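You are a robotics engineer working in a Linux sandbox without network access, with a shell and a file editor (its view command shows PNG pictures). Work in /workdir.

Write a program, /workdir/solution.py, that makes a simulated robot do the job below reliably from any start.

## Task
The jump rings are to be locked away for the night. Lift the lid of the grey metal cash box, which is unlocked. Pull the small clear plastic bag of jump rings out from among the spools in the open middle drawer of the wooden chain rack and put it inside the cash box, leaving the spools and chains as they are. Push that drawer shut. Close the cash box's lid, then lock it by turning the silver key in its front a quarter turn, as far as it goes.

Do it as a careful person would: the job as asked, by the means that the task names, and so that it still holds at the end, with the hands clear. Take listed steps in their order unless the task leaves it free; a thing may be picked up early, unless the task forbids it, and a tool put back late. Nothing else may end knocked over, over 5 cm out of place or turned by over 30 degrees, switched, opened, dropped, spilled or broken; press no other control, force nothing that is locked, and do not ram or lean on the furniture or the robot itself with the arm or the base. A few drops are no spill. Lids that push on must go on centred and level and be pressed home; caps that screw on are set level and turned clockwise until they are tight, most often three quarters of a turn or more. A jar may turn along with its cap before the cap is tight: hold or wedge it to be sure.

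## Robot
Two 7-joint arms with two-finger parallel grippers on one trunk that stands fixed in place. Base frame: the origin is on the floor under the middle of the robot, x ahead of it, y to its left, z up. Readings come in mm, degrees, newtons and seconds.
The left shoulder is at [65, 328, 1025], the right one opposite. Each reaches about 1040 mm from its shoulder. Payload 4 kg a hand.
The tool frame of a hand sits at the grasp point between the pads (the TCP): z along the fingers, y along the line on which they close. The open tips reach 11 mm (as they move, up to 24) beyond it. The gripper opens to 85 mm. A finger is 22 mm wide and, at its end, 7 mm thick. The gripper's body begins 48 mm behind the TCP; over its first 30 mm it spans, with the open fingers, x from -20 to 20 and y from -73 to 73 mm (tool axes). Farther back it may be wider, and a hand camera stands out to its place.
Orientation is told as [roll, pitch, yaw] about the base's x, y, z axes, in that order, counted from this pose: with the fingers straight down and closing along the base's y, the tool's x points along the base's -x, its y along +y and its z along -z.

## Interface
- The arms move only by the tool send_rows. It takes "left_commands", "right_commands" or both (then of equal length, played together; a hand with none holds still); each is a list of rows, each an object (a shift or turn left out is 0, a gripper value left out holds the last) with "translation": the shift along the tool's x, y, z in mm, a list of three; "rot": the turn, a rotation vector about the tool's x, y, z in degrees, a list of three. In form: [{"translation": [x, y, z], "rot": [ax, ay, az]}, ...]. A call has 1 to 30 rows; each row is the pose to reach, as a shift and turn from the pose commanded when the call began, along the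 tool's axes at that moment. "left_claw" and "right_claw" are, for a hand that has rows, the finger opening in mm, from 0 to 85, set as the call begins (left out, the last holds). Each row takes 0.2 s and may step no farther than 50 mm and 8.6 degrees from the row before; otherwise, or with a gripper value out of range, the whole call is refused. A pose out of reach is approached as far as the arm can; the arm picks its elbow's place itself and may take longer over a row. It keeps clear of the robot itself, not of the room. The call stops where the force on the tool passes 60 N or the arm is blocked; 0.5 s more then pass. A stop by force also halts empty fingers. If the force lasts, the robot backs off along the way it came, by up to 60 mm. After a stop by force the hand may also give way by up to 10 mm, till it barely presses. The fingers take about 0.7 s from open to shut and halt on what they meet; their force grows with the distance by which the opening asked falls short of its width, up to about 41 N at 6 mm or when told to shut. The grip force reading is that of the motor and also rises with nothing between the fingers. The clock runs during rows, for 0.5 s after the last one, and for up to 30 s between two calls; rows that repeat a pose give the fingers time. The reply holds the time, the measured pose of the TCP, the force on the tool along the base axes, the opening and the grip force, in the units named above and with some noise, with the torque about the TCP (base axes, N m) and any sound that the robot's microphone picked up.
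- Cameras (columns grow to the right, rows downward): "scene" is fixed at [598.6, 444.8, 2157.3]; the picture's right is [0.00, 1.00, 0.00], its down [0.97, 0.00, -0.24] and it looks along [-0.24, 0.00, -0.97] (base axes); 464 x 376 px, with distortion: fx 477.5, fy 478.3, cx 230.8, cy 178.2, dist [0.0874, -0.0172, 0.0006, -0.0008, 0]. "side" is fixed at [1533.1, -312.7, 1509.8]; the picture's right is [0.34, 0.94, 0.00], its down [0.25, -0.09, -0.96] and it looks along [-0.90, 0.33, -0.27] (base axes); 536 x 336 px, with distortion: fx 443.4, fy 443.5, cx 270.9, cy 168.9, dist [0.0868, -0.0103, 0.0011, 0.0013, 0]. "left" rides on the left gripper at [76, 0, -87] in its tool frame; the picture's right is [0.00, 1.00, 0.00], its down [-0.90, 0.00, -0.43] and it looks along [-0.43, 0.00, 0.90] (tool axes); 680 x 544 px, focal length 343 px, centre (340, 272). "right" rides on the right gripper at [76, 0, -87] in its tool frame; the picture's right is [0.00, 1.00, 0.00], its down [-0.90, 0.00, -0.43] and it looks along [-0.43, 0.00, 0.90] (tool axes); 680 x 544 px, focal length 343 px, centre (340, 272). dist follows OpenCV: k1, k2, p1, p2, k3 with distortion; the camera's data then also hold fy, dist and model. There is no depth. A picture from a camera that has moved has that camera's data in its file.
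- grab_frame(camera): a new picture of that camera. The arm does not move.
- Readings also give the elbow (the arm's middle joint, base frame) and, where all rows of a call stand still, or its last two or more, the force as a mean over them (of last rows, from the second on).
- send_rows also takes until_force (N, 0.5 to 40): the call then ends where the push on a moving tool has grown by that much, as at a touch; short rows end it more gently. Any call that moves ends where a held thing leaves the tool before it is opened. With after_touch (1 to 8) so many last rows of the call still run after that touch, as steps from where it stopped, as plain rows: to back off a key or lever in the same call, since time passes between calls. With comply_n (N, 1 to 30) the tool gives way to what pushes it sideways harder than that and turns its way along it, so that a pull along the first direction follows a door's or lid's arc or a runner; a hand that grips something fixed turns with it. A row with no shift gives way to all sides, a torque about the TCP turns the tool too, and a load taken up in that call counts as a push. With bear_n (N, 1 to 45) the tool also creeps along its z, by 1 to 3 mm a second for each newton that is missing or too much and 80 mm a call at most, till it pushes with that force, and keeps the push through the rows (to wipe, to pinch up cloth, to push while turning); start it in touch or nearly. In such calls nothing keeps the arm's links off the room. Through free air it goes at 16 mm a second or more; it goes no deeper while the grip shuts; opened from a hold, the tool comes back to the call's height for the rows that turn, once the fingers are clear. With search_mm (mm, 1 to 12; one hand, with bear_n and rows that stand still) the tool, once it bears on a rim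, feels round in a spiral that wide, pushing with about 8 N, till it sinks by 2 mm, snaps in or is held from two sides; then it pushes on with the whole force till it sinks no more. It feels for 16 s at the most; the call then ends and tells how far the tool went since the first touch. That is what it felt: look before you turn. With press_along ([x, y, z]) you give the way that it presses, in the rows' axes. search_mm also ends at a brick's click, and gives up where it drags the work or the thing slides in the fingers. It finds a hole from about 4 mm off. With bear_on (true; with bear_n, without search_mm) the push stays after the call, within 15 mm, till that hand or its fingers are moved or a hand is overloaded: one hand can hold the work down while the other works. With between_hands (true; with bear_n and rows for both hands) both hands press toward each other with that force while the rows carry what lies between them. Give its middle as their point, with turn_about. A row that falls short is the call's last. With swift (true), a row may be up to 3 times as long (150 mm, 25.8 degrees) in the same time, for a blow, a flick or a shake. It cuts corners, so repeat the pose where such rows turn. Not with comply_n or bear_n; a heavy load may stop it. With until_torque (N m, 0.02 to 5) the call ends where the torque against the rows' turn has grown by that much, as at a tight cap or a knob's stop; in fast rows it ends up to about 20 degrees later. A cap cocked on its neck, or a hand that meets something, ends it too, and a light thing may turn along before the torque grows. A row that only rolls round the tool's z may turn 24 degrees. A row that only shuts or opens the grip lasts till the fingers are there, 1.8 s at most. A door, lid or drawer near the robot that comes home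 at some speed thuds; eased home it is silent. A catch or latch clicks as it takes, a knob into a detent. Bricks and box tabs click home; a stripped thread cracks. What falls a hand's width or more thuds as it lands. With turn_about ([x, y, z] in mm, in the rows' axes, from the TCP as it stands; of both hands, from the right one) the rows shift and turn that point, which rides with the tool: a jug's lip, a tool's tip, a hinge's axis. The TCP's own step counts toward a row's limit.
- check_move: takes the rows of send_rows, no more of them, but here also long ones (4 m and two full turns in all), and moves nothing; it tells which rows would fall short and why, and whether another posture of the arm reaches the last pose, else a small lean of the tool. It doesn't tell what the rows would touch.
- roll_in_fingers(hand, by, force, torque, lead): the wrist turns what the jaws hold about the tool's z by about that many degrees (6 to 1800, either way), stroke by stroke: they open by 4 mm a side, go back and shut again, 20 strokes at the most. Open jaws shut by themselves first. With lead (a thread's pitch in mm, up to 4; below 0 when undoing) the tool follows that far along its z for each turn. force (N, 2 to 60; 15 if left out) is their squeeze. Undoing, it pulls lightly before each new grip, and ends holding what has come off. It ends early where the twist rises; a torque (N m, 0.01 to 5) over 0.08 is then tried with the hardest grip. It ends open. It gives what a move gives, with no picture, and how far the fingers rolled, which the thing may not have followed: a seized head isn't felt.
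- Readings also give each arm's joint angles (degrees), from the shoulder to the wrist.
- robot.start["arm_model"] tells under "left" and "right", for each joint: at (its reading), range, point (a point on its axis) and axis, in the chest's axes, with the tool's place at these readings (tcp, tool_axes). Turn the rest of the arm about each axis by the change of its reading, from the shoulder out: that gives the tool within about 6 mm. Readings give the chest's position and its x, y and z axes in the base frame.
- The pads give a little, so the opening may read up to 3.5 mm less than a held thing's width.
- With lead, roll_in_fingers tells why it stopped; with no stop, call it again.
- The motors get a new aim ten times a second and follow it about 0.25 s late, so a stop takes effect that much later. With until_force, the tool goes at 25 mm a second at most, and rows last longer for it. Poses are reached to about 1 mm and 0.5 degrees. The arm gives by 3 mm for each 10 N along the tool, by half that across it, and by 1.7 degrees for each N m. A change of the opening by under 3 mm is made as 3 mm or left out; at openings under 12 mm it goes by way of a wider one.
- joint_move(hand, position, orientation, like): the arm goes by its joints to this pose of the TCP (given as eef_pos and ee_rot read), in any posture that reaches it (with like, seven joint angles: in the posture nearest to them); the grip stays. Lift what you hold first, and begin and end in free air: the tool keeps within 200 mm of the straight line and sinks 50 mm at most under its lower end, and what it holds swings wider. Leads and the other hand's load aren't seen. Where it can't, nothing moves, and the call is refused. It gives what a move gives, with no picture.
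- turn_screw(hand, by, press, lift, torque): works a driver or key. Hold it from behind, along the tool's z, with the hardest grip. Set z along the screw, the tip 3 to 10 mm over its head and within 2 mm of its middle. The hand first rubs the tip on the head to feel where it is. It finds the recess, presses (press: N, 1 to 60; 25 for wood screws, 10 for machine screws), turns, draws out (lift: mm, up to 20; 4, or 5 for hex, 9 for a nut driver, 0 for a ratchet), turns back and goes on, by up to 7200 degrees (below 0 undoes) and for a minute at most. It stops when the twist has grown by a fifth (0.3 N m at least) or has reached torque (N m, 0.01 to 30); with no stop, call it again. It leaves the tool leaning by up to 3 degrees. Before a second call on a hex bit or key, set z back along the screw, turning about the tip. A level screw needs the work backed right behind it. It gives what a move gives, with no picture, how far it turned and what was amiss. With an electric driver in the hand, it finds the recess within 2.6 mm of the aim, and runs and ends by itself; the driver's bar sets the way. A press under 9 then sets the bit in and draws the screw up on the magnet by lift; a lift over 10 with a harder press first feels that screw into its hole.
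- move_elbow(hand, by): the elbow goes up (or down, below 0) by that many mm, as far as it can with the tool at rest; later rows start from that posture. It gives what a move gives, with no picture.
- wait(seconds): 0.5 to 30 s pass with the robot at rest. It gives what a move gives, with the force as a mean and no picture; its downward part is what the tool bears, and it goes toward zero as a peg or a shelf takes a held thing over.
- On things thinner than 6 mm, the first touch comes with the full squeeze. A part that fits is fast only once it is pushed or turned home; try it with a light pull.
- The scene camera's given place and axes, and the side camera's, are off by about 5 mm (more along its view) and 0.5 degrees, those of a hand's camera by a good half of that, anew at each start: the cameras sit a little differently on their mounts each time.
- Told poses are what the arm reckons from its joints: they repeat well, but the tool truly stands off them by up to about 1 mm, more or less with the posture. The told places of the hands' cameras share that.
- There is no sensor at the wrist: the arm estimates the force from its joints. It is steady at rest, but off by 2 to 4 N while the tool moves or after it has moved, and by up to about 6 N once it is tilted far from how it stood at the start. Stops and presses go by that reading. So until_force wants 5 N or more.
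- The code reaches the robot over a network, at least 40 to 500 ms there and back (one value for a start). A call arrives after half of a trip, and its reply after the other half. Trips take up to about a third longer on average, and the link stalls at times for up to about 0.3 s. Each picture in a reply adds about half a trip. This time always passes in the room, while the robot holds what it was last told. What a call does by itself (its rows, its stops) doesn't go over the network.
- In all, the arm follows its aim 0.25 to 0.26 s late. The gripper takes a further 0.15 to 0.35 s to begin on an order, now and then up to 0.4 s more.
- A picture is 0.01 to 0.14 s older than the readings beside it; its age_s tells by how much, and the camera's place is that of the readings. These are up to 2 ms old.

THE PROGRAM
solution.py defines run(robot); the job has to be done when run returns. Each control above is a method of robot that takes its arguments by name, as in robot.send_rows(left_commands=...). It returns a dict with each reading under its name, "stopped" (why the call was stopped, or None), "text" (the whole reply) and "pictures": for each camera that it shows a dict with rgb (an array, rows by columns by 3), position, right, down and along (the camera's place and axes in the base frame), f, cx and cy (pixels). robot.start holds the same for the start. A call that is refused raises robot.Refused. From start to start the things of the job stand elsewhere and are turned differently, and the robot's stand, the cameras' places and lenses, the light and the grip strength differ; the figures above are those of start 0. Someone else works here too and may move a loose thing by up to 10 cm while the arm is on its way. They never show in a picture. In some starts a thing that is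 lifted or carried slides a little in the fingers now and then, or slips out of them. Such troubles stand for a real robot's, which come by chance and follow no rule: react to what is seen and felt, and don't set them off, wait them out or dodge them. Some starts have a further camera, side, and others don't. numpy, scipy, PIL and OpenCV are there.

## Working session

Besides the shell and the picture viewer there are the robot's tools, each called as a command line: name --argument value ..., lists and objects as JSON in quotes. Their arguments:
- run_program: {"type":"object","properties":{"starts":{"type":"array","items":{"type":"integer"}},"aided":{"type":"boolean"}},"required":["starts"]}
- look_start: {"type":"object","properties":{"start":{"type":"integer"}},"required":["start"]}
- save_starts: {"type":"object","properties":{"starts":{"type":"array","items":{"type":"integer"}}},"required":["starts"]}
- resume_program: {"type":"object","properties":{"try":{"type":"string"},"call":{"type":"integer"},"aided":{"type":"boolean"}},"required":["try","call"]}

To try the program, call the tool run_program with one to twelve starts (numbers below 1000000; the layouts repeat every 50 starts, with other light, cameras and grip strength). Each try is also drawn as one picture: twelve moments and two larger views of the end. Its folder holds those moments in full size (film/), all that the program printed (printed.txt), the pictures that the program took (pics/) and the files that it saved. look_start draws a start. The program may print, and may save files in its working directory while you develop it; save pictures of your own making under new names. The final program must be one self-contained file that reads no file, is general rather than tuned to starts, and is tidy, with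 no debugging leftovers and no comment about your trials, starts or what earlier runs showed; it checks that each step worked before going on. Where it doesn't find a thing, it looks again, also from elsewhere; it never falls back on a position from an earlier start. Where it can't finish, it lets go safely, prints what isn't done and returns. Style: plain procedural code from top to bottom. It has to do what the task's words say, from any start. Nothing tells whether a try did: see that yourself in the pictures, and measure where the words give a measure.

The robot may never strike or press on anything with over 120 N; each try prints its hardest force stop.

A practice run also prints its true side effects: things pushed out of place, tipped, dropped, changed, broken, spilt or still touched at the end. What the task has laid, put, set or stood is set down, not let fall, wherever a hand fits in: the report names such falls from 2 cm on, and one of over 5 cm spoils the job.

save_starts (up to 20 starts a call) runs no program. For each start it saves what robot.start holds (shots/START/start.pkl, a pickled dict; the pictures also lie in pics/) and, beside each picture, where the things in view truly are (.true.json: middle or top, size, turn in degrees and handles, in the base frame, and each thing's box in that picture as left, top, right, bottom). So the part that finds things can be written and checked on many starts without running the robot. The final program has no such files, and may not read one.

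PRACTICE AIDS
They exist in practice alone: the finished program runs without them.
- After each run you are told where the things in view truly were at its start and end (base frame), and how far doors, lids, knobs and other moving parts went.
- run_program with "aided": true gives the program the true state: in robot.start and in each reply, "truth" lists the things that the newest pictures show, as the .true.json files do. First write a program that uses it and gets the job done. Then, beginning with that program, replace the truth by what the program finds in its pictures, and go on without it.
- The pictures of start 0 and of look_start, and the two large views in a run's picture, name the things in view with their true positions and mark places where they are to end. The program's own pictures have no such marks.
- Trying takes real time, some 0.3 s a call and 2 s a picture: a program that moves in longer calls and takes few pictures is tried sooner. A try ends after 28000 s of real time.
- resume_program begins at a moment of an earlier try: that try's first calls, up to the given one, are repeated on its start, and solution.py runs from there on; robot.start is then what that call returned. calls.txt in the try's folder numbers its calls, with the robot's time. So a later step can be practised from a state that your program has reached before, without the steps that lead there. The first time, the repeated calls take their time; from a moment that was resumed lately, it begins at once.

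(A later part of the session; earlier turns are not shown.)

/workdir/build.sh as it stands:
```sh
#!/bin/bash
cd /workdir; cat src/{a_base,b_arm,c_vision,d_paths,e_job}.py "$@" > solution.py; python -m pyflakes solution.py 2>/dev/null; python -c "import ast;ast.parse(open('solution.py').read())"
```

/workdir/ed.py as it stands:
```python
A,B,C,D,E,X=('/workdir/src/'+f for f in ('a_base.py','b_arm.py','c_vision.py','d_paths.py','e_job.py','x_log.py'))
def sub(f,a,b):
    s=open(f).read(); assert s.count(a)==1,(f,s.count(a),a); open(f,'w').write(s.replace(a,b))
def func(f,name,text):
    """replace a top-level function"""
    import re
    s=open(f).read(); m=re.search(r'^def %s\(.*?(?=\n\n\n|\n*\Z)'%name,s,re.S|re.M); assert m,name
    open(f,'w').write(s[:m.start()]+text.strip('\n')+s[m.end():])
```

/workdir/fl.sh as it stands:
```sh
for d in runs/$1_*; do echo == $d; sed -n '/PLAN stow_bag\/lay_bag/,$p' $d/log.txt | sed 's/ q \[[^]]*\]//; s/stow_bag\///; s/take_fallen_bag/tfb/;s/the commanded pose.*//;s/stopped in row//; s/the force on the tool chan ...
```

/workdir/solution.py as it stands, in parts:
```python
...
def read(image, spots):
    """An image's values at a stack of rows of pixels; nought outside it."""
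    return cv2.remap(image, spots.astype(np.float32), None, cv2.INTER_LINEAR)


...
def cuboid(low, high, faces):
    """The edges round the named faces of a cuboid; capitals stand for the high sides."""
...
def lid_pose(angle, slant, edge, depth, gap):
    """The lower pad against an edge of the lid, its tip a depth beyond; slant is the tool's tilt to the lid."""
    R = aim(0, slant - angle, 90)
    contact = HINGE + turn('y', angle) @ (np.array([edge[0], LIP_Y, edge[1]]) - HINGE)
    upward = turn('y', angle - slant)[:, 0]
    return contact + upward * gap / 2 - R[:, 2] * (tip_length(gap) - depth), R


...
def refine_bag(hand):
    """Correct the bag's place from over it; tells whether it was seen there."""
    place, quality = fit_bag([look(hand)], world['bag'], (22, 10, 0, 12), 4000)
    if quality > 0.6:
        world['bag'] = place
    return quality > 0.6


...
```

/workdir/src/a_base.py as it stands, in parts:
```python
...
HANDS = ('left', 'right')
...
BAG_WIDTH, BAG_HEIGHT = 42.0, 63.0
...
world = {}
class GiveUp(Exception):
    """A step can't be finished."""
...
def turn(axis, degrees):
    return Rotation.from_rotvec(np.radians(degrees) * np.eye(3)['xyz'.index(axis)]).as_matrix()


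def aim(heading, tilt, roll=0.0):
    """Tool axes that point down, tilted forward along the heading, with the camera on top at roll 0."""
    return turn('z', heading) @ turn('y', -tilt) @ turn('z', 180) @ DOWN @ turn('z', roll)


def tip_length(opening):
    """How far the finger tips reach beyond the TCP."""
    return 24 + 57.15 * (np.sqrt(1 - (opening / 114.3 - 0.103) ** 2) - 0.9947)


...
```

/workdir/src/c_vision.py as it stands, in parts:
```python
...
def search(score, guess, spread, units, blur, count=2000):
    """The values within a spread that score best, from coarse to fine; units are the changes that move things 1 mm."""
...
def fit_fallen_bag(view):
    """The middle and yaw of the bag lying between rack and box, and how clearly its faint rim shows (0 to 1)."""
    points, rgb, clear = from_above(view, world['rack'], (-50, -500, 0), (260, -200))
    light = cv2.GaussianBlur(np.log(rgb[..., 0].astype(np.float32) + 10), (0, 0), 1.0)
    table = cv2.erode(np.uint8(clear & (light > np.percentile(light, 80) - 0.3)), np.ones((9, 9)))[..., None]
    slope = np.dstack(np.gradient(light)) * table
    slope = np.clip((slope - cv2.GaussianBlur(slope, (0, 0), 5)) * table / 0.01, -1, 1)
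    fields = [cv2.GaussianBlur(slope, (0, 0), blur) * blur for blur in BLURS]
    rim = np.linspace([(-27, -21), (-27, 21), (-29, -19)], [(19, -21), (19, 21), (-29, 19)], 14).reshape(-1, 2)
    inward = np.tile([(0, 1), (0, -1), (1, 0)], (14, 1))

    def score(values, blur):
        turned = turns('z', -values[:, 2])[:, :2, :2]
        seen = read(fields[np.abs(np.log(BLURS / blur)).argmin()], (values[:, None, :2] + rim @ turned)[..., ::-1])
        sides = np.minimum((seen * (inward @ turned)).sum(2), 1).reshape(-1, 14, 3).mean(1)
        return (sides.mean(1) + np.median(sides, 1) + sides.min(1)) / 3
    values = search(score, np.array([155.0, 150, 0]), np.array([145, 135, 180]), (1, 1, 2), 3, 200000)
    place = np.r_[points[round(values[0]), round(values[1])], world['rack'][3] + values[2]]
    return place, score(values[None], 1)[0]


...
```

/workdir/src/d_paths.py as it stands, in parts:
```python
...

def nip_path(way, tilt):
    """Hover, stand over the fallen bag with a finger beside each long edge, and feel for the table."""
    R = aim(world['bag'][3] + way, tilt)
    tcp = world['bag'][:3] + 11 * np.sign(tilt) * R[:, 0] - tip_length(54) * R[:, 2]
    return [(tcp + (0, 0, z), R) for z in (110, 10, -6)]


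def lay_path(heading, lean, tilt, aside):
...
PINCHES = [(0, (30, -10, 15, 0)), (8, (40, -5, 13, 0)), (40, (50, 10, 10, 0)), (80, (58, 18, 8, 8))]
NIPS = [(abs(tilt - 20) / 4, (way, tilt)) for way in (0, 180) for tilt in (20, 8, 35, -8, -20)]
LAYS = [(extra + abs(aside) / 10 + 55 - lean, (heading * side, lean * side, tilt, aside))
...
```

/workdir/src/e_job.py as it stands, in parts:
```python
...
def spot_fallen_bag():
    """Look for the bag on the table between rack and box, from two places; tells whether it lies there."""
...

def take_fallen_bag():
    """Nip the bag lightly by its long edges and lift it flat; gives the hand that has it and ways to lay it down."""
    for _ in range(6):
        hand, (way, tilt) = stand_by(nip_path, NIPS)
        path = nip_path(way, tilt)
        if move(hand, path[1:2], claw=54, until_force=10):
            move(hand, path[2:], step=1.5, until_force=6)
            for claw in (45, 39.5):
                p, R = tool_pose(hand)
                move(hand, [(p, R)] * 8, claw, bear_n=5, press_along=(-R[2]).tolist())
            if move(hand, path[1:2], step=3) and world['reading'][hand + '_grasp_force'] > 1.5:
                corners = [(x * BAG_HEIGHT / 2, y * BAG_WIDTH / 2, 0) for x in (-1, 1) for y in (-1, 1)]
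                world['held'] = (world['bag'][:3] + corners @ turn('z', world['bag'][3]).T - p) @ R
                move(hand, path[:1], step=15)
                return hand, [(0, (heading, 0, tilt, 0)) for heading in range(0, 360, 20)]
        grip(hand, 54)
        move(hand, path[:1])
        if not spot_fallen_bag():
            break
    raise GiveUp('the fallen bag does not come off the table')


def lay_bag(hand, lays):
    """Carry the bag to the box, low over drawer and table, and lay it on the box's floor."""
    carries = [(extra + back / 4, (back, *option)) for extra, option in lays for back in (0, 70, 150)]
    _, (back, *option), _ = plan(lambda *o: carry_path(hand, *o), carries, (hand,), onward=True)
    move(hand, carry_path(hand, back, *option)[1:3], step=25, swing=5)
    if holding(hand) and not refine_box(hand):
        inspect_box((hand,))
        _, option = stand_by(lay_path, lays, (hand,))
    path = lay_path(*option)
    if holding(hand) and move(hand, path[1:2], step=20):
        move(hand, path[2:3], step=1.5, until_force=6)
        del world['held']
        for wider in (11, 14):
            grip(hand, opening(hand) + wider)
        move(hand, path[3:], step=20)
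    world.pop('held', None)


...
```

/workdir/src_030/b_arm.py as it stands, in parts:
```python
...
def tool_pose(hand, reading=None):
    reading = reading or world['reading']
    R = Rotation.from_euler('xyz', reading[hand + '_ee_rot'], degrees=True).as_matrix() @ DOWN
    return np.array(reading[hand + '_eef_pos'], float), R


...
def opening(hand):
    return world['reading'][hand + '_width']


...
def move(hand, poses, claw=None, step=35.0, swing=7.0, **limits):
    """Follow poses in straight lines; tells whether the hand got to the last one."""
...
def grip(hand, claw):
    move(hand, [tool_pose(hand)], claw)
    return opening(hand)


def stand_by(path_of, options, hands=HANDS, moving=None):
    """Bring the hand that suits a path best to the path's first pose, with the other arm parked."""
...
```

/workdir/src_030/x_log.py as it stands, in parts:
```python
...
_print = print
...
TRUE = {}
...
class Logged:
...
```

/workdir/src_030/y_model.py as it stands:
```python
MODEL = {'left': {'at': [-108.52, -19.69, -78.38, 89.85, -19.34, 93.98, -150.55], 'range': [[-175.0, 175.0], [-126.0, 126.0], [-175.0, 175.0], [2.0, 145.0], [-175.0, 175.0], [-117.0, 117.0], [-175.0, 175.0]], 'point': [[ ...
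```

```bash
cd /workdir && for s in 237 242 243; do echo == $s; sed -n '/FIT flat/,$p' runs/036_start$s/log.txt | sed 's/ q \[[^]]*\]//; s/stow_bag\///' | cut -c1-190 | head -48; done
```

```text
== 237
   FIT flat [  53. -301.    0.] -90 q 0.71 err [-3.   0.2 -0.7] 1.1
PLAN take_fallen_bag/stand_by left (0, 8) [22. 46. -1. 34. -7. 97. 66.]
 55 j l t161 [ 622.2   51.  1070.7] F [-0.8  0.7  1.6] w 14.1 
 56 s l t166 [621.9  50.4 971.2] F [0.4 0.4 1.7] w 54.0 
 57 s l t169 [622.7  51.  961.5] F [-0.4  1.2  1.9] w 54.0 ["stopped in row 11 (left hand): the force on the tool changed by as much as was asked; the commanded pose now lies on the row's li
 58 s l t172 [622.4  50.6 963.1] F [-0.7  1.1  4.8] w 45.1 
 59 s l t173 [623.3  50.6 965. ] F [ 0.4  0.  -0.1] w 40.0 ['stopped in row 3 (left hand): the held thing left the tool; the commanded pose is now the measured one']
 60 s l t176 [623.3  49.9 964. ] F [0.5 0.9 5.2] w 40.3 
 61 s l t177 [621.3  51.7 967.6] F [0.1 1.3 1.7] w 40.0 
 62 s l t178 [621.7  51.7 967.4] F [-0.7  1.1  1.3] w 54.0 
 63 s l t180 [ 622.3   51.4 1071. ] F [-0.2  0.4  0.3] w 54.0 
PLAN take_fallen_bag/spot_fallen_bag/stand_by left (0, 45) [ 57.   5.   1. 108.  50.  49. -84.]
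 64 j l t188 [ 462.2   59.6 1098.7] F [-1.  -1.   2.4] w 54.0 
   LOOK 19_left_stowbag-takefallenbag-spotfallenbag ([630.0, 55.0, 940.0], 0.0, 90, [940.0, 941.0])
   FIT flat [  61. -301.    0.] -90 q 0.67 err [-4.   0.2 -0.7] 0.1
PLAN take_fallen_bag/stand_by right (180, 35) [ 19.  44.  -3.  46. -31.  78.  73.]
 66 j l t193 [ 478.7  152.2 1397.1] F [-3.4 -1.7  3. ] w 54.0 
 67 j l t196 [ 228.5  328.5 1463.8] F [-3.9 -0.4  3.3] w 54.0 
 68 j r t202 [ 630.1   56.8 1072. ] F [1.9 0.3 1.4] w 50.3 
 69 s r t207 [630.   55.6 972.2] F [0.4 0.3 0.6] w 54.4 
 70 s r t210 [630.2  55.3 963.2] F [1.  0.8 1.1] w 54.4 ["stopped in row 11 (right hand): the force on the tool changed by as much as was asked; the commanded pose now lies on the row's line
 71 s r t213 [630.3  55.7 964.4] F [1.3 0.4 4.4] w 45.5 
 72 s r t215 [631.2  56.1 965.1] F [3.1 0.3 4.4] w 40.7 
 73 s r t217 [629.   56.  967.3] F [ 2.9 -0.1 -1.7] w 40.7 
 74 s r t218 [629.2  55.9 967.4] F [ 3.1 -0.1 -1.4] w 53.6 
 75 s r t220 [ 630.5   56.3 1072.3] F [ 3.1 -1.  -1.3] w 53.6 
PLAN take_fallen_bag/spot_fallen_bag/stand_by right (0, 45) [ 64.  19.  -1.  91.  49.  58. -87.]
 76 j r t228 [ 462.1   59.5 1098.2] F [-0.2 -0.2 -0.9] w 53.6 
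   LOOK 20_right_stowbag-takefallenbag-spotfallenbag ([706.0, 76.0, 940.0], 0.0, 90, [940.0, 941.0])
   FIT flat [ 138. -278.    0.] -90 q 0.79 err [-6.1  1.2 -0.7] 0.2
 78 j r t235 [ 229.7 -329.2 1464.6] F [ 0.7  0.6 -1.5] w 53.6 
END cpu 42 {'box': array([ 580. , -167. ,  940. ,   16.3,  105. ,   90. ]), 'rack': array([571., 359., 940.,  -0., 125.]), 'bag': array([706.,  76., 941.,   0.]), 'g': ([706.0, 76.0, 940.0],
== 242
   FIT flat [  38. -351.    0.] -90 q 0.55 err [-3.   0.3 -0.3] -1.1
PLAN take_fallen_bag/stand_by right (180, 20) [ 12.  45.  -1.  37. -18.  93.  75.]
 53 j l t140 [ 366.2   91.2 1404.5] F [-0.2  0.  -1.5] w 14.0 
 54 j l t143 [ 229.   328.9 1464.8] F [-1.  -0.9  0.2] w 14.0 
 55 j r t147 [ 402.6 -139.4 1388.9] F [-1.5  0.4  1.2] w 50.0 
 56 j r t151 [ 655.2  -87.8 1072.1] F [-0.5 -0.5  1.7] w 50.0 
 57 s r t155 [655.9 -87.8 973.2] F [-0.8 -1.   0.8] w 54.5 
 58 s r t158 [655.1 -87.4 962.8] F [-1.9 -2.3  2.5] w 54.5 ["stopped in row 11 (right hand): the force on the tool changed by as much as was asked; the commanded pose now lies on the row's l
 59 s r t161 [655.  -87.7 964.3] F [-1.5 -2.2  4.7] w 44.4 
 60 s r t163 [655.4 -87.3 966.1] F [-0.4 -0.2  0. ] w 40.0 ['stopped in row 5 (right hand): the held thing left the tool; the commanded pose is now the measured one']
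 61 s r t165 [656.  -87.  965.1] F [-2.3 -0.4  4.9] w 40.0 
 62 s r t166 [654.9 -88.9 968. ] F [-1.4  0.2 -0.2] w 40.0 
 63 s r t167 [654.7 -88.  968.3] F [ 0.1 -1.3  0.7] w 54.0 
 64 s r t168 [ 654.4  -88.1 1072.4] F [-0.5 -0.6  1. ] w 54.0 
PLAN take_fallen_bag/spot_fallen_bag/stand_by right (0, 45) [ 50.  11.  -2. 101.  49.  48. -80.]
 65 j r t177 [ 510.5  -39.3 1098.8] F [ 0.6  0.2 -1.1] w 54.0 
   LOOK 19_right_stowbag-takefallenbag-spotfallenbag ([664.0, -94.0, 940.0], 1.0, 90, [940.0, 941.0])
   FIT flat [  50. -351.    0.] -90 q 0.61 err [-3.   3.3 -0.3] -1.0
PLAN take_fallen_bag/stand_by right (180, 20) [ 12.  48.  -1.  31. -19.  96.  74.]
 67 j r t186 [ 667.5  -87.3 1072.6] F [-1.  -0.2 -0.2] w 54.0 
 68 s r t191 [667.2 -87.4 972.6] F [0.3 0.4 1.9] w 54.0 
 69 s r t194 [667.2 -87.6 962.9] F [-0.2  0.1  2. ] w 54.0 ["stopped in row 11 (right hand): the force on the tool changed by as much as was asked; the commanded pose now lies on the row's l
 70 s r t197 [667.1 -87.8 964.2] F [-1.7 -1.1  5.2] w 45.6 
 71 s r t199 [667.9 -87.7 964.9] F [-1.4 -2.1  5.6] w 40.0 
 72 s r t200 [666.4 -86.7 967.7] F [ 0.4 -0.4  1. ] w 39.6 
 73 s r t202 [666.5 -86.9 967.8] F [ 0.3 -0.4  1.1] w 54.5 
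 74 s r t203 [ 667.3  -88.3 1071.9] F [ 0.1  0.  -0.6] w 54.5 
PLAN take_fallen_bag/spot_fallen_bag/stand_by right (0, 45) [ 50.  11.  -2. 101.  49.  48. -80.]
 75 j r t211 [ 510.2  -39.8 1098.8] F [1.8 1.1 0.6] w 54.5 
   LOOK 20_right_stowbag-takefallenbag-spotfallenbag ([721.0, -44.0, 940.0], 1.0, 90, [940.0, 941.0])
   FIT flat [ 107. -300.    0.] -88 q 0.64 err [-3.7  3.5 -0.3] 0.5
 77 j r t216 [ 228.5 -328.5 1464.1] F [1.4 1.4 1. ] w 54.5 
END cpu 43 {'box': array([ 641. , -331. ,  940. ,    1.2,  105. ,   90. ]), 'rack': array([621., 259., 940.,  -0., 125.]), 'bag': array([721., -44., 941.,   1.]), 'g': ([721.0, -44.0, 940.0]
== 243
   FIT flat [  39. -318.    0.] -105 q 0.70 err [-2.2  2.2  2. ] -0.4
PLAN take_fallen_bag/stand_by right (180, 20) [ 27.  41.   0.  45. -15.  81.  48.]
 55 j l t154 [ 481.   154.4 1398.6] F [-0.8 -0.1 -0.7] w 13.9 
 56 j l t158 [ 229.3  328.4 1464.4] F [-0.1 -0.4 -0.4] w 13.9 
 57 j r t161 [ 391.3  -99.1 1397.5] F [-0.4  1.5 -1.1] w 50.3 
 58 j r t164 [ 610.4   43.9 1074.7] F [ 1.3  0.4 -2.3] w 50.3 
 59 s r t169 [610.5  43.3 974.7] F [ 1.1  3.8 -0.4] w 54.4 
 60 s r t172 [611.2  44.5 962.6] F [0.1 0.9 0.6] w 54.4 ["stopped in row 11 (right hand): the force on the tool changed by as much as was asked; the commanded pose now lies on the row's line
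 61 s r t175 [611.   44.7 964.5] F [-0.7 -0.3  4.7] w 44.4 
 62 s r t178 [611.   44.9 964.9] F [-0.5 -0.6  5.1] w 39.6 
 63 s r t179 [610.8  43.2 970.8] F [ 1.5  0.7 -1.7] w 39.6 
 64 s r t180 [610.5  43.9 970. ] F [ 1.5  1.2 -1.6] w 54.4 
 65 s r t182 [ 610.5   42.6 1074.6] F [ 2.9  1.2 -0.4] w 54.4 
PLAN take_fallen_bag/spot_fallen_bag/stand_by right (0, 45) [ 64.  19.  -1.  90.  49.  59. -87.]
 66 j r t190 [ 463.8   59.7 1100.7] F [ 0.9  0.8 -0.3] w 54.4 
   LOOK 19_right_stowbag-takefallenbag-spotfallenbag ([668.0, 44.0, 940.0], -15.0, 90, [940.0, 941.0])
   FIT flat [  97. -311.    0.] -105 q 0.77 err [-3.  -1.1  2. ] -0.2
PLAN take_fallen_bag/stand_by right (180, 35) [ 20.  42.   1.  50. -31.  69.  61.]
 68 j r t199 [ 666.7   44.4 1074.7] F [ 1.3  0.4 -1. ] w 54.4 
 69 s r t204 [667.6  44.7 975. ] F [ 1.3  2.  -1.7] w 54.4 
 70 s r t207 [667.4  44.8 962.8] F [0.8 1.4 1.5] w 54.4 
 71 s r t210 [666.9  45.3 964.1] F [-0.7  1.6 -2.7] w 45.2 ['stopped in row 8 (right hand): the held thing left the tool; the commanded pose is now the measured one']
 72 s r t212 [667.1  45.2 964. ] F [-2.4  0.3  5.3] w 45.6 
 73 s r t214 [666.7  45.6 964.5] F [-3.6  0.6  5.1] w 41.1 
 74 s r t216 [668.4  44.1 967.6] F [ 0.7  2.6 -2.8] w 41.1 
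 75 s r t218 [ 666.2   45.5 1075.1] F [ 1.3  1.5 -2.3] w 41.1 
PLAN lay_bag/lay_bag right (0, 60, 0, 35, 0) [ 19.  42.  -2.  49. -27.  69.  59.]
 76 s r t221 [ 644.2 -193.2 1107.3] F [-0.4  0.3 -2.5] w 41.1 
   LOOK 20_right_stowbag-laybag-laybag-refinebox ([644.0, -195.0, 1083.0], -33.0, 90, [1083.0, 1084.0])
   FIT lay_bag/lay_bag/refine_box box [ 577.4 -155.2  937.    -2.6  106.7   45. ] q 0.78 err [ -2.8   2.7  -3.    0.2   1.7 -45. ]
 78 s r t225 [ 662.3 -155.8  975.6] F [-0.6 -0.6  0.6] w 41.1 
 79 s r t227 [ 662.1 -155.9  967.8] F [-1.  -0.8  0. ] w 41.1 ["stopped in row 10 (right hand): the force on the tool changed by as much as was asked; the commanded pose now lies on the row'
 80 s r t229 [ 662.2 -155.9  967.7] F [-0.5 -0.4 -0.7] w 52.9 
 81 s r t230 [ 662.2 -155.9  967.8] F [-0.5 -0.4 -0.7] w 66.8 
 82 s r t233 [ 646.  -180.4 1110.4] F [ 0.5 -0.4 -3.1] w 66.8 
PLAN inspect_box/stand_by right (0, 45) [ 40.  -4.  -2. 101.  37.  55. -59.]
 83 j r t240 [ 484.3 -150.7 1190.7] F [-0.8 -0.2 -0.2] w 66.8 
   LOOK 21_right_stowbag-inspectbox ([662.0, -158.0, 943.0], -32.0, 90, [943.0, 944.0])
   FIT inspect_box box [ 580.  -157.5  937.    -2.7   -1.1   83.7] q 0.39 err [  -0.     0.5   -3.     0.1 -106.1   -6.3]
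   FIT inspect_box box [ 579.9 -156.7  937.    -2.5  106.6   72. ] q 0.58 err [ -0.1   1.3  -3.    0.2   1.6 -18. ]
   FIT pale 2273
 85 j r t246 [ 228.6 -329.1 1464.3] F [-0.7  2.4 -2.2] w 66.8 
END cpu 44 {'box': array([ 580. , -158. ,  940. ,   -2.8,  105. ,   90. ]), 'rack': array([571., 359., 940.,  -0., 125.]), 'bag': array([ 662., -158.,  944.,  -32.]), 'g': ([662.0, -158.0, 9
```

```bash
cd /workdir && cat src/z_test.py | head -60; cat src/y_model.py | cut -c1-200 | head; sed -n '60,80p' runs/036_start237/calls.txt | cut -c1-160
```

```text
def run(robot):
    robot = Logged(robot)
    world.update(robot=robot, reading=robot.start, model=MODEL, busy='left', mount={h: np.zeros(3) for h in HANDS})
    hand = 'left'
    world['rack'] = np.array([571., 359., 940., 0., 125.]); world['box'] = np.array([579., -167., 940., 16.1, 105., 90.])
    def bag():
        robot.grab_frame(camera=hand); g = TRUE['g']; return np.array(g[0]) - world['rack'][:3], g[1]
    first = True; rng = np.random.default_rng(0); out = {}
    for force, claw, tilt in [(f, c, t) for _ in range(2) for t in (0, -20) for f in (2, 5) for c in (39, 40.5)]:
        c, yaw = bag(); R = aim(yaw + 90 + rng.uniform(-2, 2), tilt, 180)
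        t = np.r_[c[:2] + rng.uniform(-2, 2, 2), 0] + world['rack'][:3] - R @ (11 * np.sign(tilt), 0, tip_length(54))
        if first: stand_by(lambda: [(t + (0, 0, 100), R), (t, R)], [(0, ())], ('left',))
        first = False
        move(hand, [(t + (0, 0, 10), R)], claw=54); move(hand, [(t - (0, 0, 6), R)], step=1.5, until_force=6)
        for w in (45, claw):
            move(hand, [tool_pose(hand)] * 8, claw=w, bear_n=force, press_along=(-R[2]).tolist())
        w, g = opening(hand), world['reading']['left_grasp_force']
        p, R = tool_pose(hand); move(hand, [(p + (0, 0, 12), R)], step=3); b = bag()[0]
        out.setdefault((tilt, force, claw), []).append('%s w%.1f g%.1f z%.1f d%s' % ('OK' if b[2] > 5 else '--', w, g, p[2] - t[2], (b - c)[:2]))
        move(hand, [(p + (0, 0, 1), R)], step=3); grip(hand, 54); move(hand, [(p + (0, 0, 30), R)])
    for k, v in out.items(): _print(k, *v)

MODEL = {'left': {'at': [-108.52, -19.69, -78.38, 89.85, -19.34, 93.98, -150.55], 'range': [[-175.0, 175.0], [-126.0, 126.0], [-175.0, 175.0], [2.0, 145.0], [-175.0, 175.0], [-117.0, 117.0], [-175.0, 
60 175.6 s send_rows
61 176.9 s send_rows
62 178.2 s send_rows
63 179.6 s send_rows
64 188.1 s joint_move
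65 188.4 s grab_frame
66 192.9 s joint_move
67 196.2 s joint_move
68 202.2 s joint_move
69 206.9 s send_rows
70 209.9 s send_rows
71 212.7 s send_rows
72 215.4 s send_rows
73 216.8 s send_rows
74 218.2 s send_rows
75 219.5 s send_rows
76 228.5 s joint_move
77 228.7 s grab_frame
78 235.1 s joint_move
```

```bash
cd /workdir && cat > src/z_test.py <<'EOF'

def run(robot):
    robot = Logged(robot)
    world.update(robot=robot, reading=robot.start, model=MODEL, busy='right', mount={h: np.zeros(3) for h in HANDS})
    hand = 'right'
    world['rack'] = np.array([571., 359., 940., 0., 125.]); world['box'] = np.array([579., -167., 940., 16.1, 105., 90.])
    def bag(tag=''):
        r = robot.grab_frame(camera=hand); g = TRUE['g']
        if tag: _print(tag, g, 'w', opening(hand), 'g', world['reading'][hand + '_grasp_force'], tool_pose(hand)[0]); cv2.imwrite('s%s.png' % tag, r['pictures'][hand]['rgb'][:, :, ::-1])
        return g
    world['bag'] = np.array([632., 58, 940, -90])
    path = nip_path(180, 35)
    move(hand, path[1:2], claw=54, until_force=10); bag('a')
    move(hand, path[2:], step=1.5, until_force=6); bag('b')
    for claw in (45, 39.5):
        p, R = tool_pose(hand)
        move(hand, [(p, R)] * 8, claw, bear_n=5, press_along=(-R[2]).tolist()); bag('c%d' % claw)
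    move(hand, path[1:2], step=3); bag('d')
    grip(hand, 54); bag('e')
    move(hand, path[:1]); bag('f')
EOF
./build.sh src/x_log.py src/y_model.py src/z_test.py
```

```text
(no output)
```

resume_program --try "036_start237" --call 68 --aided true

```text
start 237: the program ran to its end; ended at 223 s after 14 calls; force stops 0; side effects: none; picture: runs/037_start237/film.png
truly, at the start (base frame, mm): cash box lid middle [658.0, -146.0, 1016.0], turned to -0.0 degrees (shut 0.0, open 105.0); small bag of jump rings middle [610.0, 400.0, 1111.0], turned 31.0 degrees; middle chain drawer middle [571.0, 359.0, 1106.0], slid to 125.0 (shut 0.0, open 125.0); cash box key middle [570.0, -165.0, 969.0], turned to 90.0 degrees (shut 0.0, open 90.0); gold rolo chain middle [529.0, 393.0, 1124.0]; blue enamel chain middle [529.0, 275.0, 1124.0]; green bead chain middle [529.0, 255.0, 1123.0]; gold wheat chain middle [530.0, 415.0, 1127.0]; right looped gold chain middle [532.0, 294.0, 1064.0]; left looped gold chain middle [532.0, 418.0, 1062.0]; fine gold chain middle [529.0, 494.0, 1124.0]; green enamel chain spool middle [596.0, 371.0, 1102.0], turned -90.0 degrees; red enamel chain spool middle [596.0, 302.0, 1109.0], turned -90.0 degrees; gold rolo chain spool middle [595.0, 407.0, 1102.0], turned -90.0 degrees; garnet bead chain spool middle [595.0, 229.0, 1102.0], turned -90.0 degrees; gold cable chain spool middle [596.0, 441.0, 1102.0], turned -90.0 degrees
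truly, at the end (base frame, mm): cash box lid middle [785.0, -108.0, 1075.0], turned to 105.0 degrees (shut 0.0, open 105.0); small bag of jump rings middle [706.0, 76.0, 940.0], turned 0.0 degrees; middle chain drawer middle [571.0, 359.0, 1106.0], slid to 125.0 (shut 0.0, open 125.0); cash box key middle [571.0, -166.0, 969.0], turned to 90.0 degrees (shut 0.0, open 90.0); antique gold rope chain middle [633.0, 196.0, 997.0]; garnet bead chain spool middle [595.0, 229.0, 1102.0], turned -90.0 degrees; pink bead chain spool middle [630.0, 247.0, 1102.0], turned -90.0 degrees; rose gold cable chain middle [634.0, 241.0, 999.0]; tagged empty spool middle [628.0, 282.0, 1102.0], turned -90.0 degrees; green bead chain middle [529.0, 255.0, 1123.0]; cash box middle [659.0, -144.0, 966.0], turned -74.0 degrees; rose gold cable chain spool middle [699.0, 263.0, 976.0], turned -90.0 degrees; silver disc chain middle [633.0, 287.0, 996.0]; blue enamel chain middle [529.0, 275.0, 1124.0]; rose gold heart chain middle [690.0, 218.0, 1251.0]; red enamel chain spool middle [596.0, 302.0, 1109.0], turned -90.0 degrees
truly, parts that move: cash box lid turns from 0 (shut) to 105 (open) degrees: -0 at the start, -0 to 105 on the way, 105 at the end; middle chain drawer slides from 0 (shut) to 125 (open) mm: 125 at the start, 125 to 125 on the way, 125 at the end; cash box key turns from 0 (shut) to 90 (open) degrees: 90 at the start, 90 to 90 on the way, 90 at the end; top chain drawer slides from 0 (shut) to 125 (open) mm: 0 at the start, 0 to 0 on the way, 0 at the end
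a ([706.0, 76.0, 940.0], 0.0, 90, [940.0, 941.0]) w 54.4 g 0.1 [632.   54.1 972.6]
b ([706.0, 76.0, 940.0], 0.0, 90, [940.0, 941.0]) w 54.4 g 0.1 [632.4  55.  963.3]
c45 ([706.0, 76.0, 940.0], 0.0, 90, [940.0, 941.0]) w 45.5 g 0.4 [632.3  55.  964.2]
c39 ([706.0, 76.0, 940.0], 0.0, 90, [940.0, 941.0]) w 38.1 g 1.3 [631.4  55.2 965.4]
d ([706.0, 76.0, 940.0], 0.0, 90, [940.0, 941.0]) w 40.7 g 0.0 [632.   55.2 969.7]
e ([706.0, 76.0, 940.0], 0.0, 90, [940.0, 941.0]) w 53.6 g 0.0 [632.   55.2 969.7]
f ([706.0, 76.0, 940.0], 0.0, 90, [940.0, 941.0]) w 53.6 g 0.1 [ 632.    55.7 1072.4]
```

```bash
cd /workdir && cat > _e.py <<'EOF'
from ed import *
func(D,'nip_path','''
def nip_path(span, way, tilt):
    """Hover, stand over the fallen bag with a finger beside two opposite edges, and feel for the table."""
    R = aim(world['bag'][3] + way, tilt)
    tcp = world['bag'][:3] + 11 * np.sign(tilt) * R[:, 0] - tip_length(span + 12) * R[:, 2]
    return [(tcp + (0, 0, z), R) for z in (110, 10, -6)]
''')
sub(D,"NIPS = [(abs(tilt - 20) / 4, (way, tilt)) for way in (0, 180) for tilt in (20, 8, 35, -8, -20)]",
"""NIPS = [(abs(tilt - 35) + (span - BAG_WIDTH) / 2, (span, way, tilt)) for tilt in (35, 20, 48, 8, -20)
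        for span, way in ((BAG_WIDTH, 0), (BAG_WIDTH, 180), (BAG_HEIGHT, 90), (BAG_HEIGHT, -90))]""")
sub(C,"[(-27, -21), (-27, 21), (-29, -19)], [(19, -21), (19, 21), (-29, 19)]","[(-30, -21), (-30, 21), (-32, -19)], [(16, -21), (16, 21), (-32, 19)]")
func(E,'take_fallen_bag','''
def take_fallen_bag():
    """Nip the bag lightly by its edges and lift it flat; gives the hand that has it and ways to lay it down."""
    for _ in range(6):
        hand, (span, way, tilt) = stand_by(nip_path, NIPS)
        path = nip_path(span, way, tilt)
        if move(hand, path[1:2], span + 12, until_force=10):
            move(hand, path[2:], step=1.5, until_force=6)
            for claw in (span + 3, span - 2.5):
                p, R = tool_pose(hand)
                move(hand, [(p, R)] * 8, claw, bear_n=5, press_along=(-R[2]).tolist())
            if move(hand, path[1:2], step=3) and world['reading'][hand + '_grasp_force'] > 1.5:
                corners = [(x * BAG_HEIGHT / 2, y * BAG_WIDTH / 2, 0) for x in (-1, 1) for y in (-1, 1)]
                world['held'] = (world['bag'][:3] + corners @ turn('z', world['bag'][3]).T - p) @ R
                move(hand, path[:1], step=15)
                return hand, [(0, (heading, 0, tilt, 0)) for heading in range(0, 360, 20)]
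        grip(hand, span + 12)
        move(hand, path[:1])
        if not spot_fallen_bag():
            break
    raise GiveUp('the fallen bag does not come off the table')
''')
sub(E,"grip(hand, opening(hand) + wider)","grip(hand, min(85, opening(hand) + wider))")
EOF
python _e.py
cat > src/z_test.py <<'EOF'

def run(robot):
    robot = Logged(robot)
    world.update(robot=robot, reading=robot.start, model=MODEL, busy='right', mount={h: np.zeros(3) for h in HANDS})
    world['rack'] = np.array([571., 359., 940., 0., 125.]); world['box'] = np.array([579., -167., 940., 16.1, 105., 90.])
    hand = 'right'; rng = np.random.default_rng(0)
    def bag():
        r = robot.grab_frame(camera=hand); return TRUE['g']
    out = {}
    for span, tilt, less in [(s, t, l) for _ in range(2) for s in (63, 42) for t in (35, 48) for l in (2.5, 3.5)]:
        g = bag(); world['bag'] = np.r_[g[0][:2] + rng.uniform(-2, 2, 2), 940, g[1] - 90 + rng.uniform(-1.5, 1.5)]
        try: hand, (_, way, _) = stand_by(nip_path, [(0, (span, w, tilt)) for w in ((0, 180) if span == 42 else (90, -90))])
        except GiveUp: out.setdefault((span, tilt, less), []).append('far %s' % g[0][:2]); continue
        path = nip_path(span, way, tilt)
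        move(hand, path[1:2], span + 12, until_force=10); move(hand, path[2:], step=1.5, until_force=6)
        for claw in (span + 3, span - less):
            p, R = tool_pose(hand); move(hand, [(p, R)] * 8, claw, bear_n=5, press_along=(-R[2]).tolist())
        move(hand, path[1:2], step=3); w, f = opening(hand), world['reading'][hand + '_grasp_force']
        move(hand, path[:1], step=15); b = bag(); ok = b[0][2] > 960
        out.setdefault((span, tilt, less), []).append('%s w%.1f g%.1f %s' % ('OK' if ok else '--', w, f, b[0][:2]))
        back = np.r_[np.clip((640, 40) - p[:2], -40, 40) * ok, 0]
        move(hand, [(p + back + (0, 0, 15), R)]); move(hand, [(p + back + (0, 0, 1), R)], step=3); grip(hand, span + 12); move(hand, path[:1])
    for k, v in out.items(): _print(k, *v)
EOF
./build.sh src/x_log.py src/y_model.py src/z_test.py
```

```text
(no output)
```

resume_program --try "036_start237" --call 77 --aided true

```text
start 237: the program ran to its end; ended at 466 s after 122 calls; force stops 0; side effects: none; picture: runs/038_start237/film.png
truly, at the start (base frame, mm): cash box lid middle [658.0, -146.0, 1016.0], turned to -0.0 degrees (shut 0.0, open 105.0); small bag of jump rings middle [610.0, 400.0, 1111.0], turned 31.0 degrees; middle chain drawer middle [571.0, 359.0, 1106.0], slid to 125.0 (shut 0.0, open 125.0); cash box key middle [570.0, -165.0, 969.0], turned to 90.0 degrees (shut 0.0, open 90.0); gold rolo chain middle [529.0, 393.0, 1124.0]; blue enamel chain middle [529.0, 275.0, 1124.0]; green bead chain middle [529.0, 255.0, 1123.0]; gold wheat chain middle [530.0, 415.0, 1127.0]; right looped gold chain middle [532.0, 294.0, 1064.0]; left looped gold chain middle [532.0, 418.0, 1062.0]; fine gold chain middle [529.0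, 494.0, 1124.0]; green enamel chain spool middle [596.0, 371.0, 1102.0], turned -90.0 degrees; red enamel chain spool middle [596.0, 302.0, 1109.0], turned -90.0 degrees; gold rolo chain spool middle [595.0, 407.0, 1102.0], turned -90.0 degrees; garnet bead chain spool middle [595.0, 229.0, 1102.0], turned -90.0 degrees; gold cable chain spool middle [596.0, 441.0, 1102.0], turned -90.0 degrees
truly, at the end (base frame, mm): cash box lid middle [786.0, -116.0, 1075.0], turned to 105.0 degrees (shut 0.0, open 105.0); small bag of jump rings middle [709.0, 50.0, 940.0], turned -1.0 degrees; cash box top [666.0, -150.0, 943.0], turned -74.0 degrees; middle chain drawer middle [571.0, 359.0, 1106.0], slid to 125.0 (shut 0.0, open 125.0); cash box key middle [572.0, -174.0, 969.0], turned to 90.0 degrees (shut 0.0, open 90.0); looped rose gold chain middle [699.0, 216.0, 1172.0]; garnet bead chain spool middle [595.0, 229.0, 1102.0], turned -90.0 degrees; pink bead chain spool middle [630.0, 247.0, 1102.0], turned -90.0 degrees; rose gold cable chain spool middle [699.0, 263.0, 976.0], turned -90.0 degrees; cash box middle [660.0, -152.0, 966.0], turned -74.0 degrees; large gold paperclip chain middle [690.0, 199.0, 1248.0]; garnet bead chain middle [529.0, 196.0, 1124.0]; rose gold heart chain spool middle [754.0, 229.0, 1226.0], turned -90.0 degrees; tagged empty spool middle [628.0, 282.0, 1102.0], turned -90.0 degrees; rose gold heart chain middle [690.0, 218.0, 1251.0]; turquoise bead chain middle [530.0, 217.0, 1125.0]
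truly, parts that move: cash box lid turns from 0 (shut) to 105 (open) degrees: -0 at the start, -0 to 105 on the way, 105 at the end; middle chain drawer slides from 0 (shut) to 125 (open) mm: 125 at the start, 125 to 125 on the way, 125 at the end; cash box key turns from 0 (shut) to 90 (open) degrees: 90 at the start, 90 to 90 on the way, 90 at the end; bottom chain drawer slides from 0 (shut) to 125 (open) mm: 0 at the start, 0 to 0 on the way, 0 at the end
(63, 35, 2.5) -- w59.6 g0.0 [706.0, 70.0] -- w61.4 g0.1 [707.0, 57.0]
(63, 35, 3.5) -- w60.7 g0.0 [706.0, 69.0] -- w59.2 g0.0 [708.0, 56.0]
(63, 48, 2.5) -- w60.3 g0.0 [706.0, 65.0] -- w59.2 g0.8 [709.0, 52.0]
(63, 48, 3.5) -- w60.3 g0.0 [707.0, 61.0] -- w60.3 g0.1 [709.0, 50.0]
(42, 35, 2.5) far [707.0, 61.0] far [709.0, 50.0]
(42, 35, 3.5) far [707.0, 61.0] far [709.0, 50.0]
(42, 48, 2.5) far [707.0, 61.0] far [709.0, 50.0]
(42, 48, 3.5) far [707.0, 61.0] far [709.0, 50.0]
```

```bash
cd /workdir && cat > _e.py <<'EOF'
from ed import *
func(D,'nip_path','''
def nip_path(way, tilt):
    """Hover, stand over the fallen bag with a finger beside each long edge, and feel for the table."""
    R = aim(world['bag'][3] + way, tilt)
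    tcp = world['bag'][:3] + 11 * np.sign(tilt) * R[:, 0] - tip_length(BAG_WIDTH + 12) * R[:, 2]
    return [(tcp + (0, 0, z), R) for z in (110, 10, -6)]
''')
sub(D,"""NIPS = [(abs(tilt - 35) + (span - BAG_WIDTH) / 2, (span, way, tilt)) for tilt in (35, 20, 48, 8, -20)
        for span, way in ((BAG_WIDTH, 0), (BAG_WIDTH, 180), (BAG_HEIGHT, 90), (BAG_HEIGHT, -90))]""",
"NIPS = [(abs(tilt - 35), (way, tilt)) for way in (0, 180) for tilt in (35, 20, 48, 8, -20, -35)]")
func(E,'take_fallen_bag','''
def take_fallen_bag():
    """Nip the bag lightly by its long edges and lift it flat; gives the hand that has it and ways to lay it down."""
    for _ in range(6):
        hand, (way, tilt) = stand_by(nip_path, NIPS)
        path = nip_path(way, tilt)
        if move(hand, path[1:2], BAG_WIDTH + 12, until_force=10):
            move(hand, path[2:], step=1.5, until_force=6)
            for claw in (BAG_WIDTH + 3, BAG_WIDTH - 2.5):
                p, R = tool_pose(hand)
                move(hand, [(p, R)] * 8, claw, bear_n=5, press_along=(-R[2]).tolist())
            if move(hand, path[1:2], step=3) and world['reading'][hand + '_grasp_force'] > 1.5:
                corners = [(x * BAG_HEIGHT / 2, y * BAG_WIDTH / 2, 0) for x in (-1, 1) for y in (-1, 1)]
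                world['held'] = (world['bag'][:3] + corners @ turn('z', world['bag'][3]).T - p) @ R
                move(hand, path[:1], step=15)
                return hand, [(0, (heading, 0, tilt, 0)) for heading in range(0, 360, 20)]
        grip(hand, BAG_WIDTH + 12)
        move(hand, path[:1])
        if not spot_fallen_bag():
            break
    raise GiveUp('the fallen bag does not come off the table')
''')
sub(E,"grip(hand, min(85, opening(hand) + wider))","grip(hand, opening(hand) + wider)")
EOF
python _e.py; sed -n 1,200p dev.py | cut -c1-200 | head -40; cat simplan.py | head -40
```

```text
import re,sys,time,pickle,glob,os
exec(''.join(open('/workdir/src/'+f).read() for f in ('a_base.py','b_arm.py','c_vision.py','d_paths.py')))
np.set_printoptions(precision=1,suppress=True,linewidth=220)
def loadpic(f):
    f=f[:-4]; c,r,w=pickle.load(open(f+'.pkl','rb')); cam=os.path.basename(f).split('_')[1]
    c=dict(c,rgb=cv2.imread(f+'.png')[:,:,::-1]); r=dict(r,pictures={cam:c})
    if cam in HANDS and cam+'_ee_rot' not in r:
        d=os.path.dirname(f); L=open(d+'/log.txt' if os.path.exists(d+'/log.txt') else d+'/printed.txt').read().split('\n')
        i=[k for k,l in enumerate(L) if 'LOOK '+os.path.basename(f) in l][0]
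        m=[m for m in (re.match(r' *\d+ [sj] %s t\d+ \[(.*?)\] F .*? w (\S+)'%cam[0],l) for l in L[:i]) if m][-1]
        a=np.radians(25.47); C=np.array([[0,1,0],[-np.cos(a),0,-np.sin(a)],[-np.sin(a),0,np.cos(a)]])
        R=np.array([c[k] for k in ('right','down','along')]).T@C
        r[cam+'_eef_pos']=np.array(m[1].split(),float); r[cam+'_width']=float(m[2]); r[cam+'_ee_rot']=Rotation.from_matrix(R@DOWN).as_euler('xyz',degrees=True)
    return r,cam,w
def draw(view,parts,k=2):
    im=cv2.resize(view['rgb'][:,:,::-1],None,fx=k,fy=k,interpolation=cv2.INTER_CUBIC)
    for o,org,ax in parts:
        P=org[0]+o[:,0]@ax[0].T; rel=(P-view['eye'])@ax[0]; fac=np.minimum((rel*o[:,2]).sum(1),(rel*o[:,3]).sum(1))<0
        for (u,v),ok in zip(pixels(view,P)[0],fac):
            if ok and abs(u)<2000 and abs(v)<2000: cv2.circle(im,(int(((u+.5)*k-.5)*8),int(((v+.5)*k-.5)*8)),9,(0,0,255),-1,cv2.LINE_AA,3)
    return im
def truebox(r):
    T={t['name']:t for t in r['truth']}
    if 'cash box lid' not in T: return None
    l=T['cash box lid']; yaw=np.degrees(np.arctan2(-l['axis'][0],l['axis'][1]))
    box=np.array([*(np.array(l['pivot'])-turn('z',yaw)@HINGE)[:2],yaw,l['now'],90.])
    if 'cash box key' in T:
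        k=np.array(T['cash box key']['pivot']); d=l['pivot']-k; box[2]=(yaw+np.degrees(np.arctan2(d[1],d[0])))/2; box[:2]=k[:2]; box[4]=T['cash box key']['now']
    return np.r_[box[:2],TABLE,box[2:]]
_M={}
def mounts(run):
    f=run+'/mount.pkl'
    if not os.path.exists(f):
        pickle.dump({h:calibrate(h,[loadpic(glob.glob(run+'/*_%s_survey.png'%h)[0])[0]]) for h in HANDS},open(f,'wb'))
    world['mount']=pickle.load(open(f,'rb')); return world['mount']
def getview(f):
    mounts(os.path.dirname(f)); r,cam,w=loadpic(f); return as_view(r,cam),r,w
def sheet(ims,n,out='v/a.png'):
    H=max(i.shape[0] for i in ims);W=max(i.shape[1] for i in ims)
    ims=[np.pad(i,((0,H-i.shape[0]),(0,W-i.shape[1]),(0,0))) for i in ims]
import sys,time,pickle
exec(''.join(open('src/'+f).read() for f in ('a_base.py','b_arm.py','d_paths.py')))
from truth import load
np.set_printoptions(precision=0,suppress=True,linewidth=220)
class Fake:
    class Refused(Exception): pass
    def setq(s,h,q):
        r=world['reading']; _,_,p,R=forward(h,q[None]); r[h+'_joint angles']=q; r[h+'_eef_pos']=p[0]; r[h+'_ee_rot']=Rotation.from_matrix(R[0]@DOWN).as_euler('xyz',degrees=True); r['stopped']=None; return r
    def joint_move(s,hand,position,orientation,like):
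        line=np.linspace(joints(hand),np.array(like),20); s.room=min(s.room,clearance(hand,line,True).min()); s.n+=1
        return s.setq(hand,np.array(like))
F=Fake()
def follow(h,path):
    q=joints(h)[None]; tr=[]; sh=0
    for pose in subdivide(tool_pose(h),path,30,8):
        q,m=solve(h,q,pose,3); tr.append(q[0]); sh=max(sh,m[0])
    F.setq(h,q[0]); return np.array(tr),sh
def do(name,f,opts,hands=HANDS,moving=None):
    t=time.process_time()
    try: h,o,q=plan(f,opts,hands,moving)
    except GiveUp: print('   ',name,'FAIL'); return None,None
    c=rate(h,f(*o),moving)[1]
    oth=HANDS[h=='left']; F.room=999; F.n=0
    world['busy']=h; travel(oth,PARK); travel(h,q); tr,sh=follow(h,f(*o))
    room=clearance(h,tr,moving=moving).min()
    if VERB or c>45 or F.room<20 or room<12: print('   %-6s %-5s %-28s cost %3.0f trav %3.0f (%d) room %3.0f short %.1f'%(name,h,o,c,F.room,F.n,room,sh),tr.min(0),tr.max(0),'%.1fs'%(time.process_time()-t))
    return h,o
def setup(s):
    d,T=load(s); world.clear(); world.update(robot=F,reading=dict(d),model=d['arm_model'])
    dr=T['middle chain drawer']; l=T['cash box lid']; a=np.degrees(np.arctan2(-dr['axis'][1],-dr['axis'][0]))
    world['rack']=np.array([*dr['centre'][:2],TABLE,a,125.]); by=np.degrees(np.arctan2(-l['axis'][0],l['axis'][1]))
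    world['box']=np.array([*(np.array(l['pivot'])-turn('z',by)@HINGE)[:2],TABLE,by,0.,90])
    o,A=frame(world['rack']); world['bag']=np.r_[o+A@(39,41,203),a+31]
if __name__=='__main__':
  VERB=sys.argv[1]=='v'
  for s in map(int,sys.argv[2:]) if sys.argv[2:] else range(50):
    setup(s); print(s,world['rack'],world['box'])
    for h in HANDS:
        follow(h,[(tool_pose(h)[0]+(-70,0,70),tool_pose(h)[1])]); F.room=999; F.n=0
        joint_leg(h,joints(h),PARK,0)
```

```bash
cd /workdir && cat runs/02[0-9]_*/log.txt runs/03[0-6]_*/log.txt 2>/dev/null | grep "refine_bag bag" | python -c "
import sys,re,numpy as np
rows=[]
for l in sys.stdin:
    q=float(re.search(r'q (\S+)',l)[1]); m=re.search(r'err \[(.*?)\]',l)
    if m: rows.append(('approach' in l,q,*map(float,m[1].split())))
r=np.array(rows)
for k in (1,0):
    s=r[r[:,0]==k]; print(k,len(s),np.sort(s[:,1])[:14]); print(np.round(s[np.argsort(s[:,1])[:8]],2))
"; awk 'length>120 {print FILENAME": "$0}' src/[a-e]_*.py; wc -l src/[a-e]_*.py
```

```text
1 41 [0.58 0.69 0.83 0.85 0.85 0.86 0.88 0.88 0.89 0.89 0.9  0.91 0.91 0.92]
[[ 1.    0.58 -3.2   2.   -0.4  -0.4 ]
 [ 1.    0.69 -2.7   1.9  -0.4  -0.2 ]
 [ 1.    0.83 -0.5   1.5  -0.4   0.8 ]
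 [ 1.    0.85 -1.9   3.6  -0.4   0.2 ]
 [ 1.    0.85 -0.9   1.5  -0.3  -0.4 ]
 [ 1.    0.86 -0.1   1.5  -0.1   0.1 ]
 [ 1.    0.88 -5.3   1.7   1.8   0.9 ]
 [ 1.    0.88 -0.8   0.5  -0.1  -0.1 ]]
0 40 [0.9  0.9  0.91 0.91 0.91 0.92 0.92 0.92 0.92 0.92 0.92 0.93 0.93 0.93]
[[ 0.    0.9   2.4  -1.9   2.    0.5 ]
 [ 0.    0.9   0.5  -0.5  -2.    0.5 ]
 [ 0.    0.91  1.5   2.2  -2.   -2.5 ]
 [ 0.    0.91  1.5   3.5  -0.5   0.1 ]
 [ 0.    0.91  0.5   0.7   0.2   0.2 ]
 [ 0.    0.92  3.6  -0.7   0.7   0.7 ]
 [ 0.    0.92  1.    0.5  -0.3   0.6 ]
 [ 0.    0.92  1.7   0.1  -0.9   0.7 ]]
src/c_vision.py:         body += cuboid((4, -121.5, 0), (166.5, 121.5, 53.5), 'Z') + cuboid((166.5, -121.5, 3.5), (169, 121.5, 53.5), 'x')
src/c_vision.py:     """The edges of a pair of side boards, whose profile (x, z) runs clockwise, between two distances from the middle."""
src/d_paths.py:         return [lid_pose(a, s, edge, d, gap) for a, s, d in zip(*(np.linspace(*e, n) for e in (angles, slants, depths)))]
   73 src/a_base.py
  202 src/b_arm.py
  261 src/c_vision.py
  126 src/d_paths.py
  349 src/e_job.py
 1011 total
```

```bash
cd /workdir && cat > _e.py <<'EOF'
from ed import *
sub(E,"""    if quality > 0.6:
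        world['bag'] = place
    return quality > 0.6""","""    if quality > 0.5:
        world['bag'] = place
    return quality > 0.5""")
sub(C,"""        body += cuboid((4, -121.5, 0), (166.5, 121.5, 53.5), 'Z') + cuboid((166.5, -121.5, 3.5), (169, 121.5, 53.5), 'x')
""","""        body += cuboid((4, -121.5, 0), (166.5, 121.5, 53.5), 'Z')
        body += cuboid((166.5, -121.5, 3.5), (169, 121.5, 53.5), 'x')
""")
sub(C,'"""The edges of a pair of side boards, whose profile (x, z) runs clockwise, between two distances from the middle."""',
 '"""The edges of two side boards, whose profile (x, z) runs clockwise, between two distances from the middle."""')
sub(D,"""        return [lid_pose(a, s, edge, d, gap) for a, s, d in zip(*(np.linspace(*e, n) for e in (angles, slants, depths)))]
""","""        steps = np.linspace(*zip(angles, slants, depths), n)
        return [lid_pose(a, s, edge, d, gap) for a, s, d in steps]
""")
s=open(D).read().rstrip('\n')+'\n'; open(D,'w').write(s)
EOF
python _e.py; ./build.sh; awk 'length>120' solution.py; python - <<'EOF'
import re,ast
s=open('/workdir/solution.py').read()
t=ast.parse(s)
names=[n.name for n in t.body if isinstance(n,(ast.FunctionDef,ast.ClassDef))]+[x.id for n in t.body if isinstance(n,ast.Assign) for tt in n.targets for x in ast.walk(tt) if isinstance(x,ast.Name)]
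print([n for n in names if len(re.findall(r'\b%s\b'%n,s))<2])
print(re.findall(r'\n{4,}.*',s), [m for m in re.findall(r'[^\n]\n\n?(?:def |# -----).*',s)])
import numpy as np
print(np.linspace(*zip((1,2),(3,4),(5,6)),3))
EOF
python -m pyflakes solution.py; python -m pycodestyle --max-line-length=120 solution.py 2>&1 | head; grep -n "# " solution.py
```

```text
[]
['\n\n\n\n# ---------------------------------------------------------------- matching outlines in pictures'] ['y\n\ndef turn(axis, degrees):', 's\n\ndef tool_pose(hand, reading=None):', 's\n\ndef as_view(reading, camera, masked=True):', 'x\n\ndef turns(axis, degrees):', 'k\n\ndef board(profile, near, far):', 'g\n\ndef slivers(view, distance):', ')\n\n# ---------------------------------------------------------------- paths of the hand', 's\n\ndef look(hand):', 's\n\ndef raise_lid(hand, option):']
[[1.  3.  5. ]
 [1.5 3.5 5.5]
 [2.  4.  6. ]]
python3.13: No module named pycodestyle
38:# ---------------------------------------------------------------- geometry
75:# ---------------------------------------------------------------- the arms
278:# ---------------------------------------------------------------- matching outlines in pictures
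398:# ---------------------------------------------------------------- the cash box
441:# ---------------------------------------------------------------- the chain rack
468:# ---------------------------------------------------------------- the bag
539:# ---------------------------------------------------------------- paths of the hand
666:# ---------------------------------------------------------------- finding things
812:# ---------------------------------------------------------------- the steps
python3.13: No module named pyflakes
```

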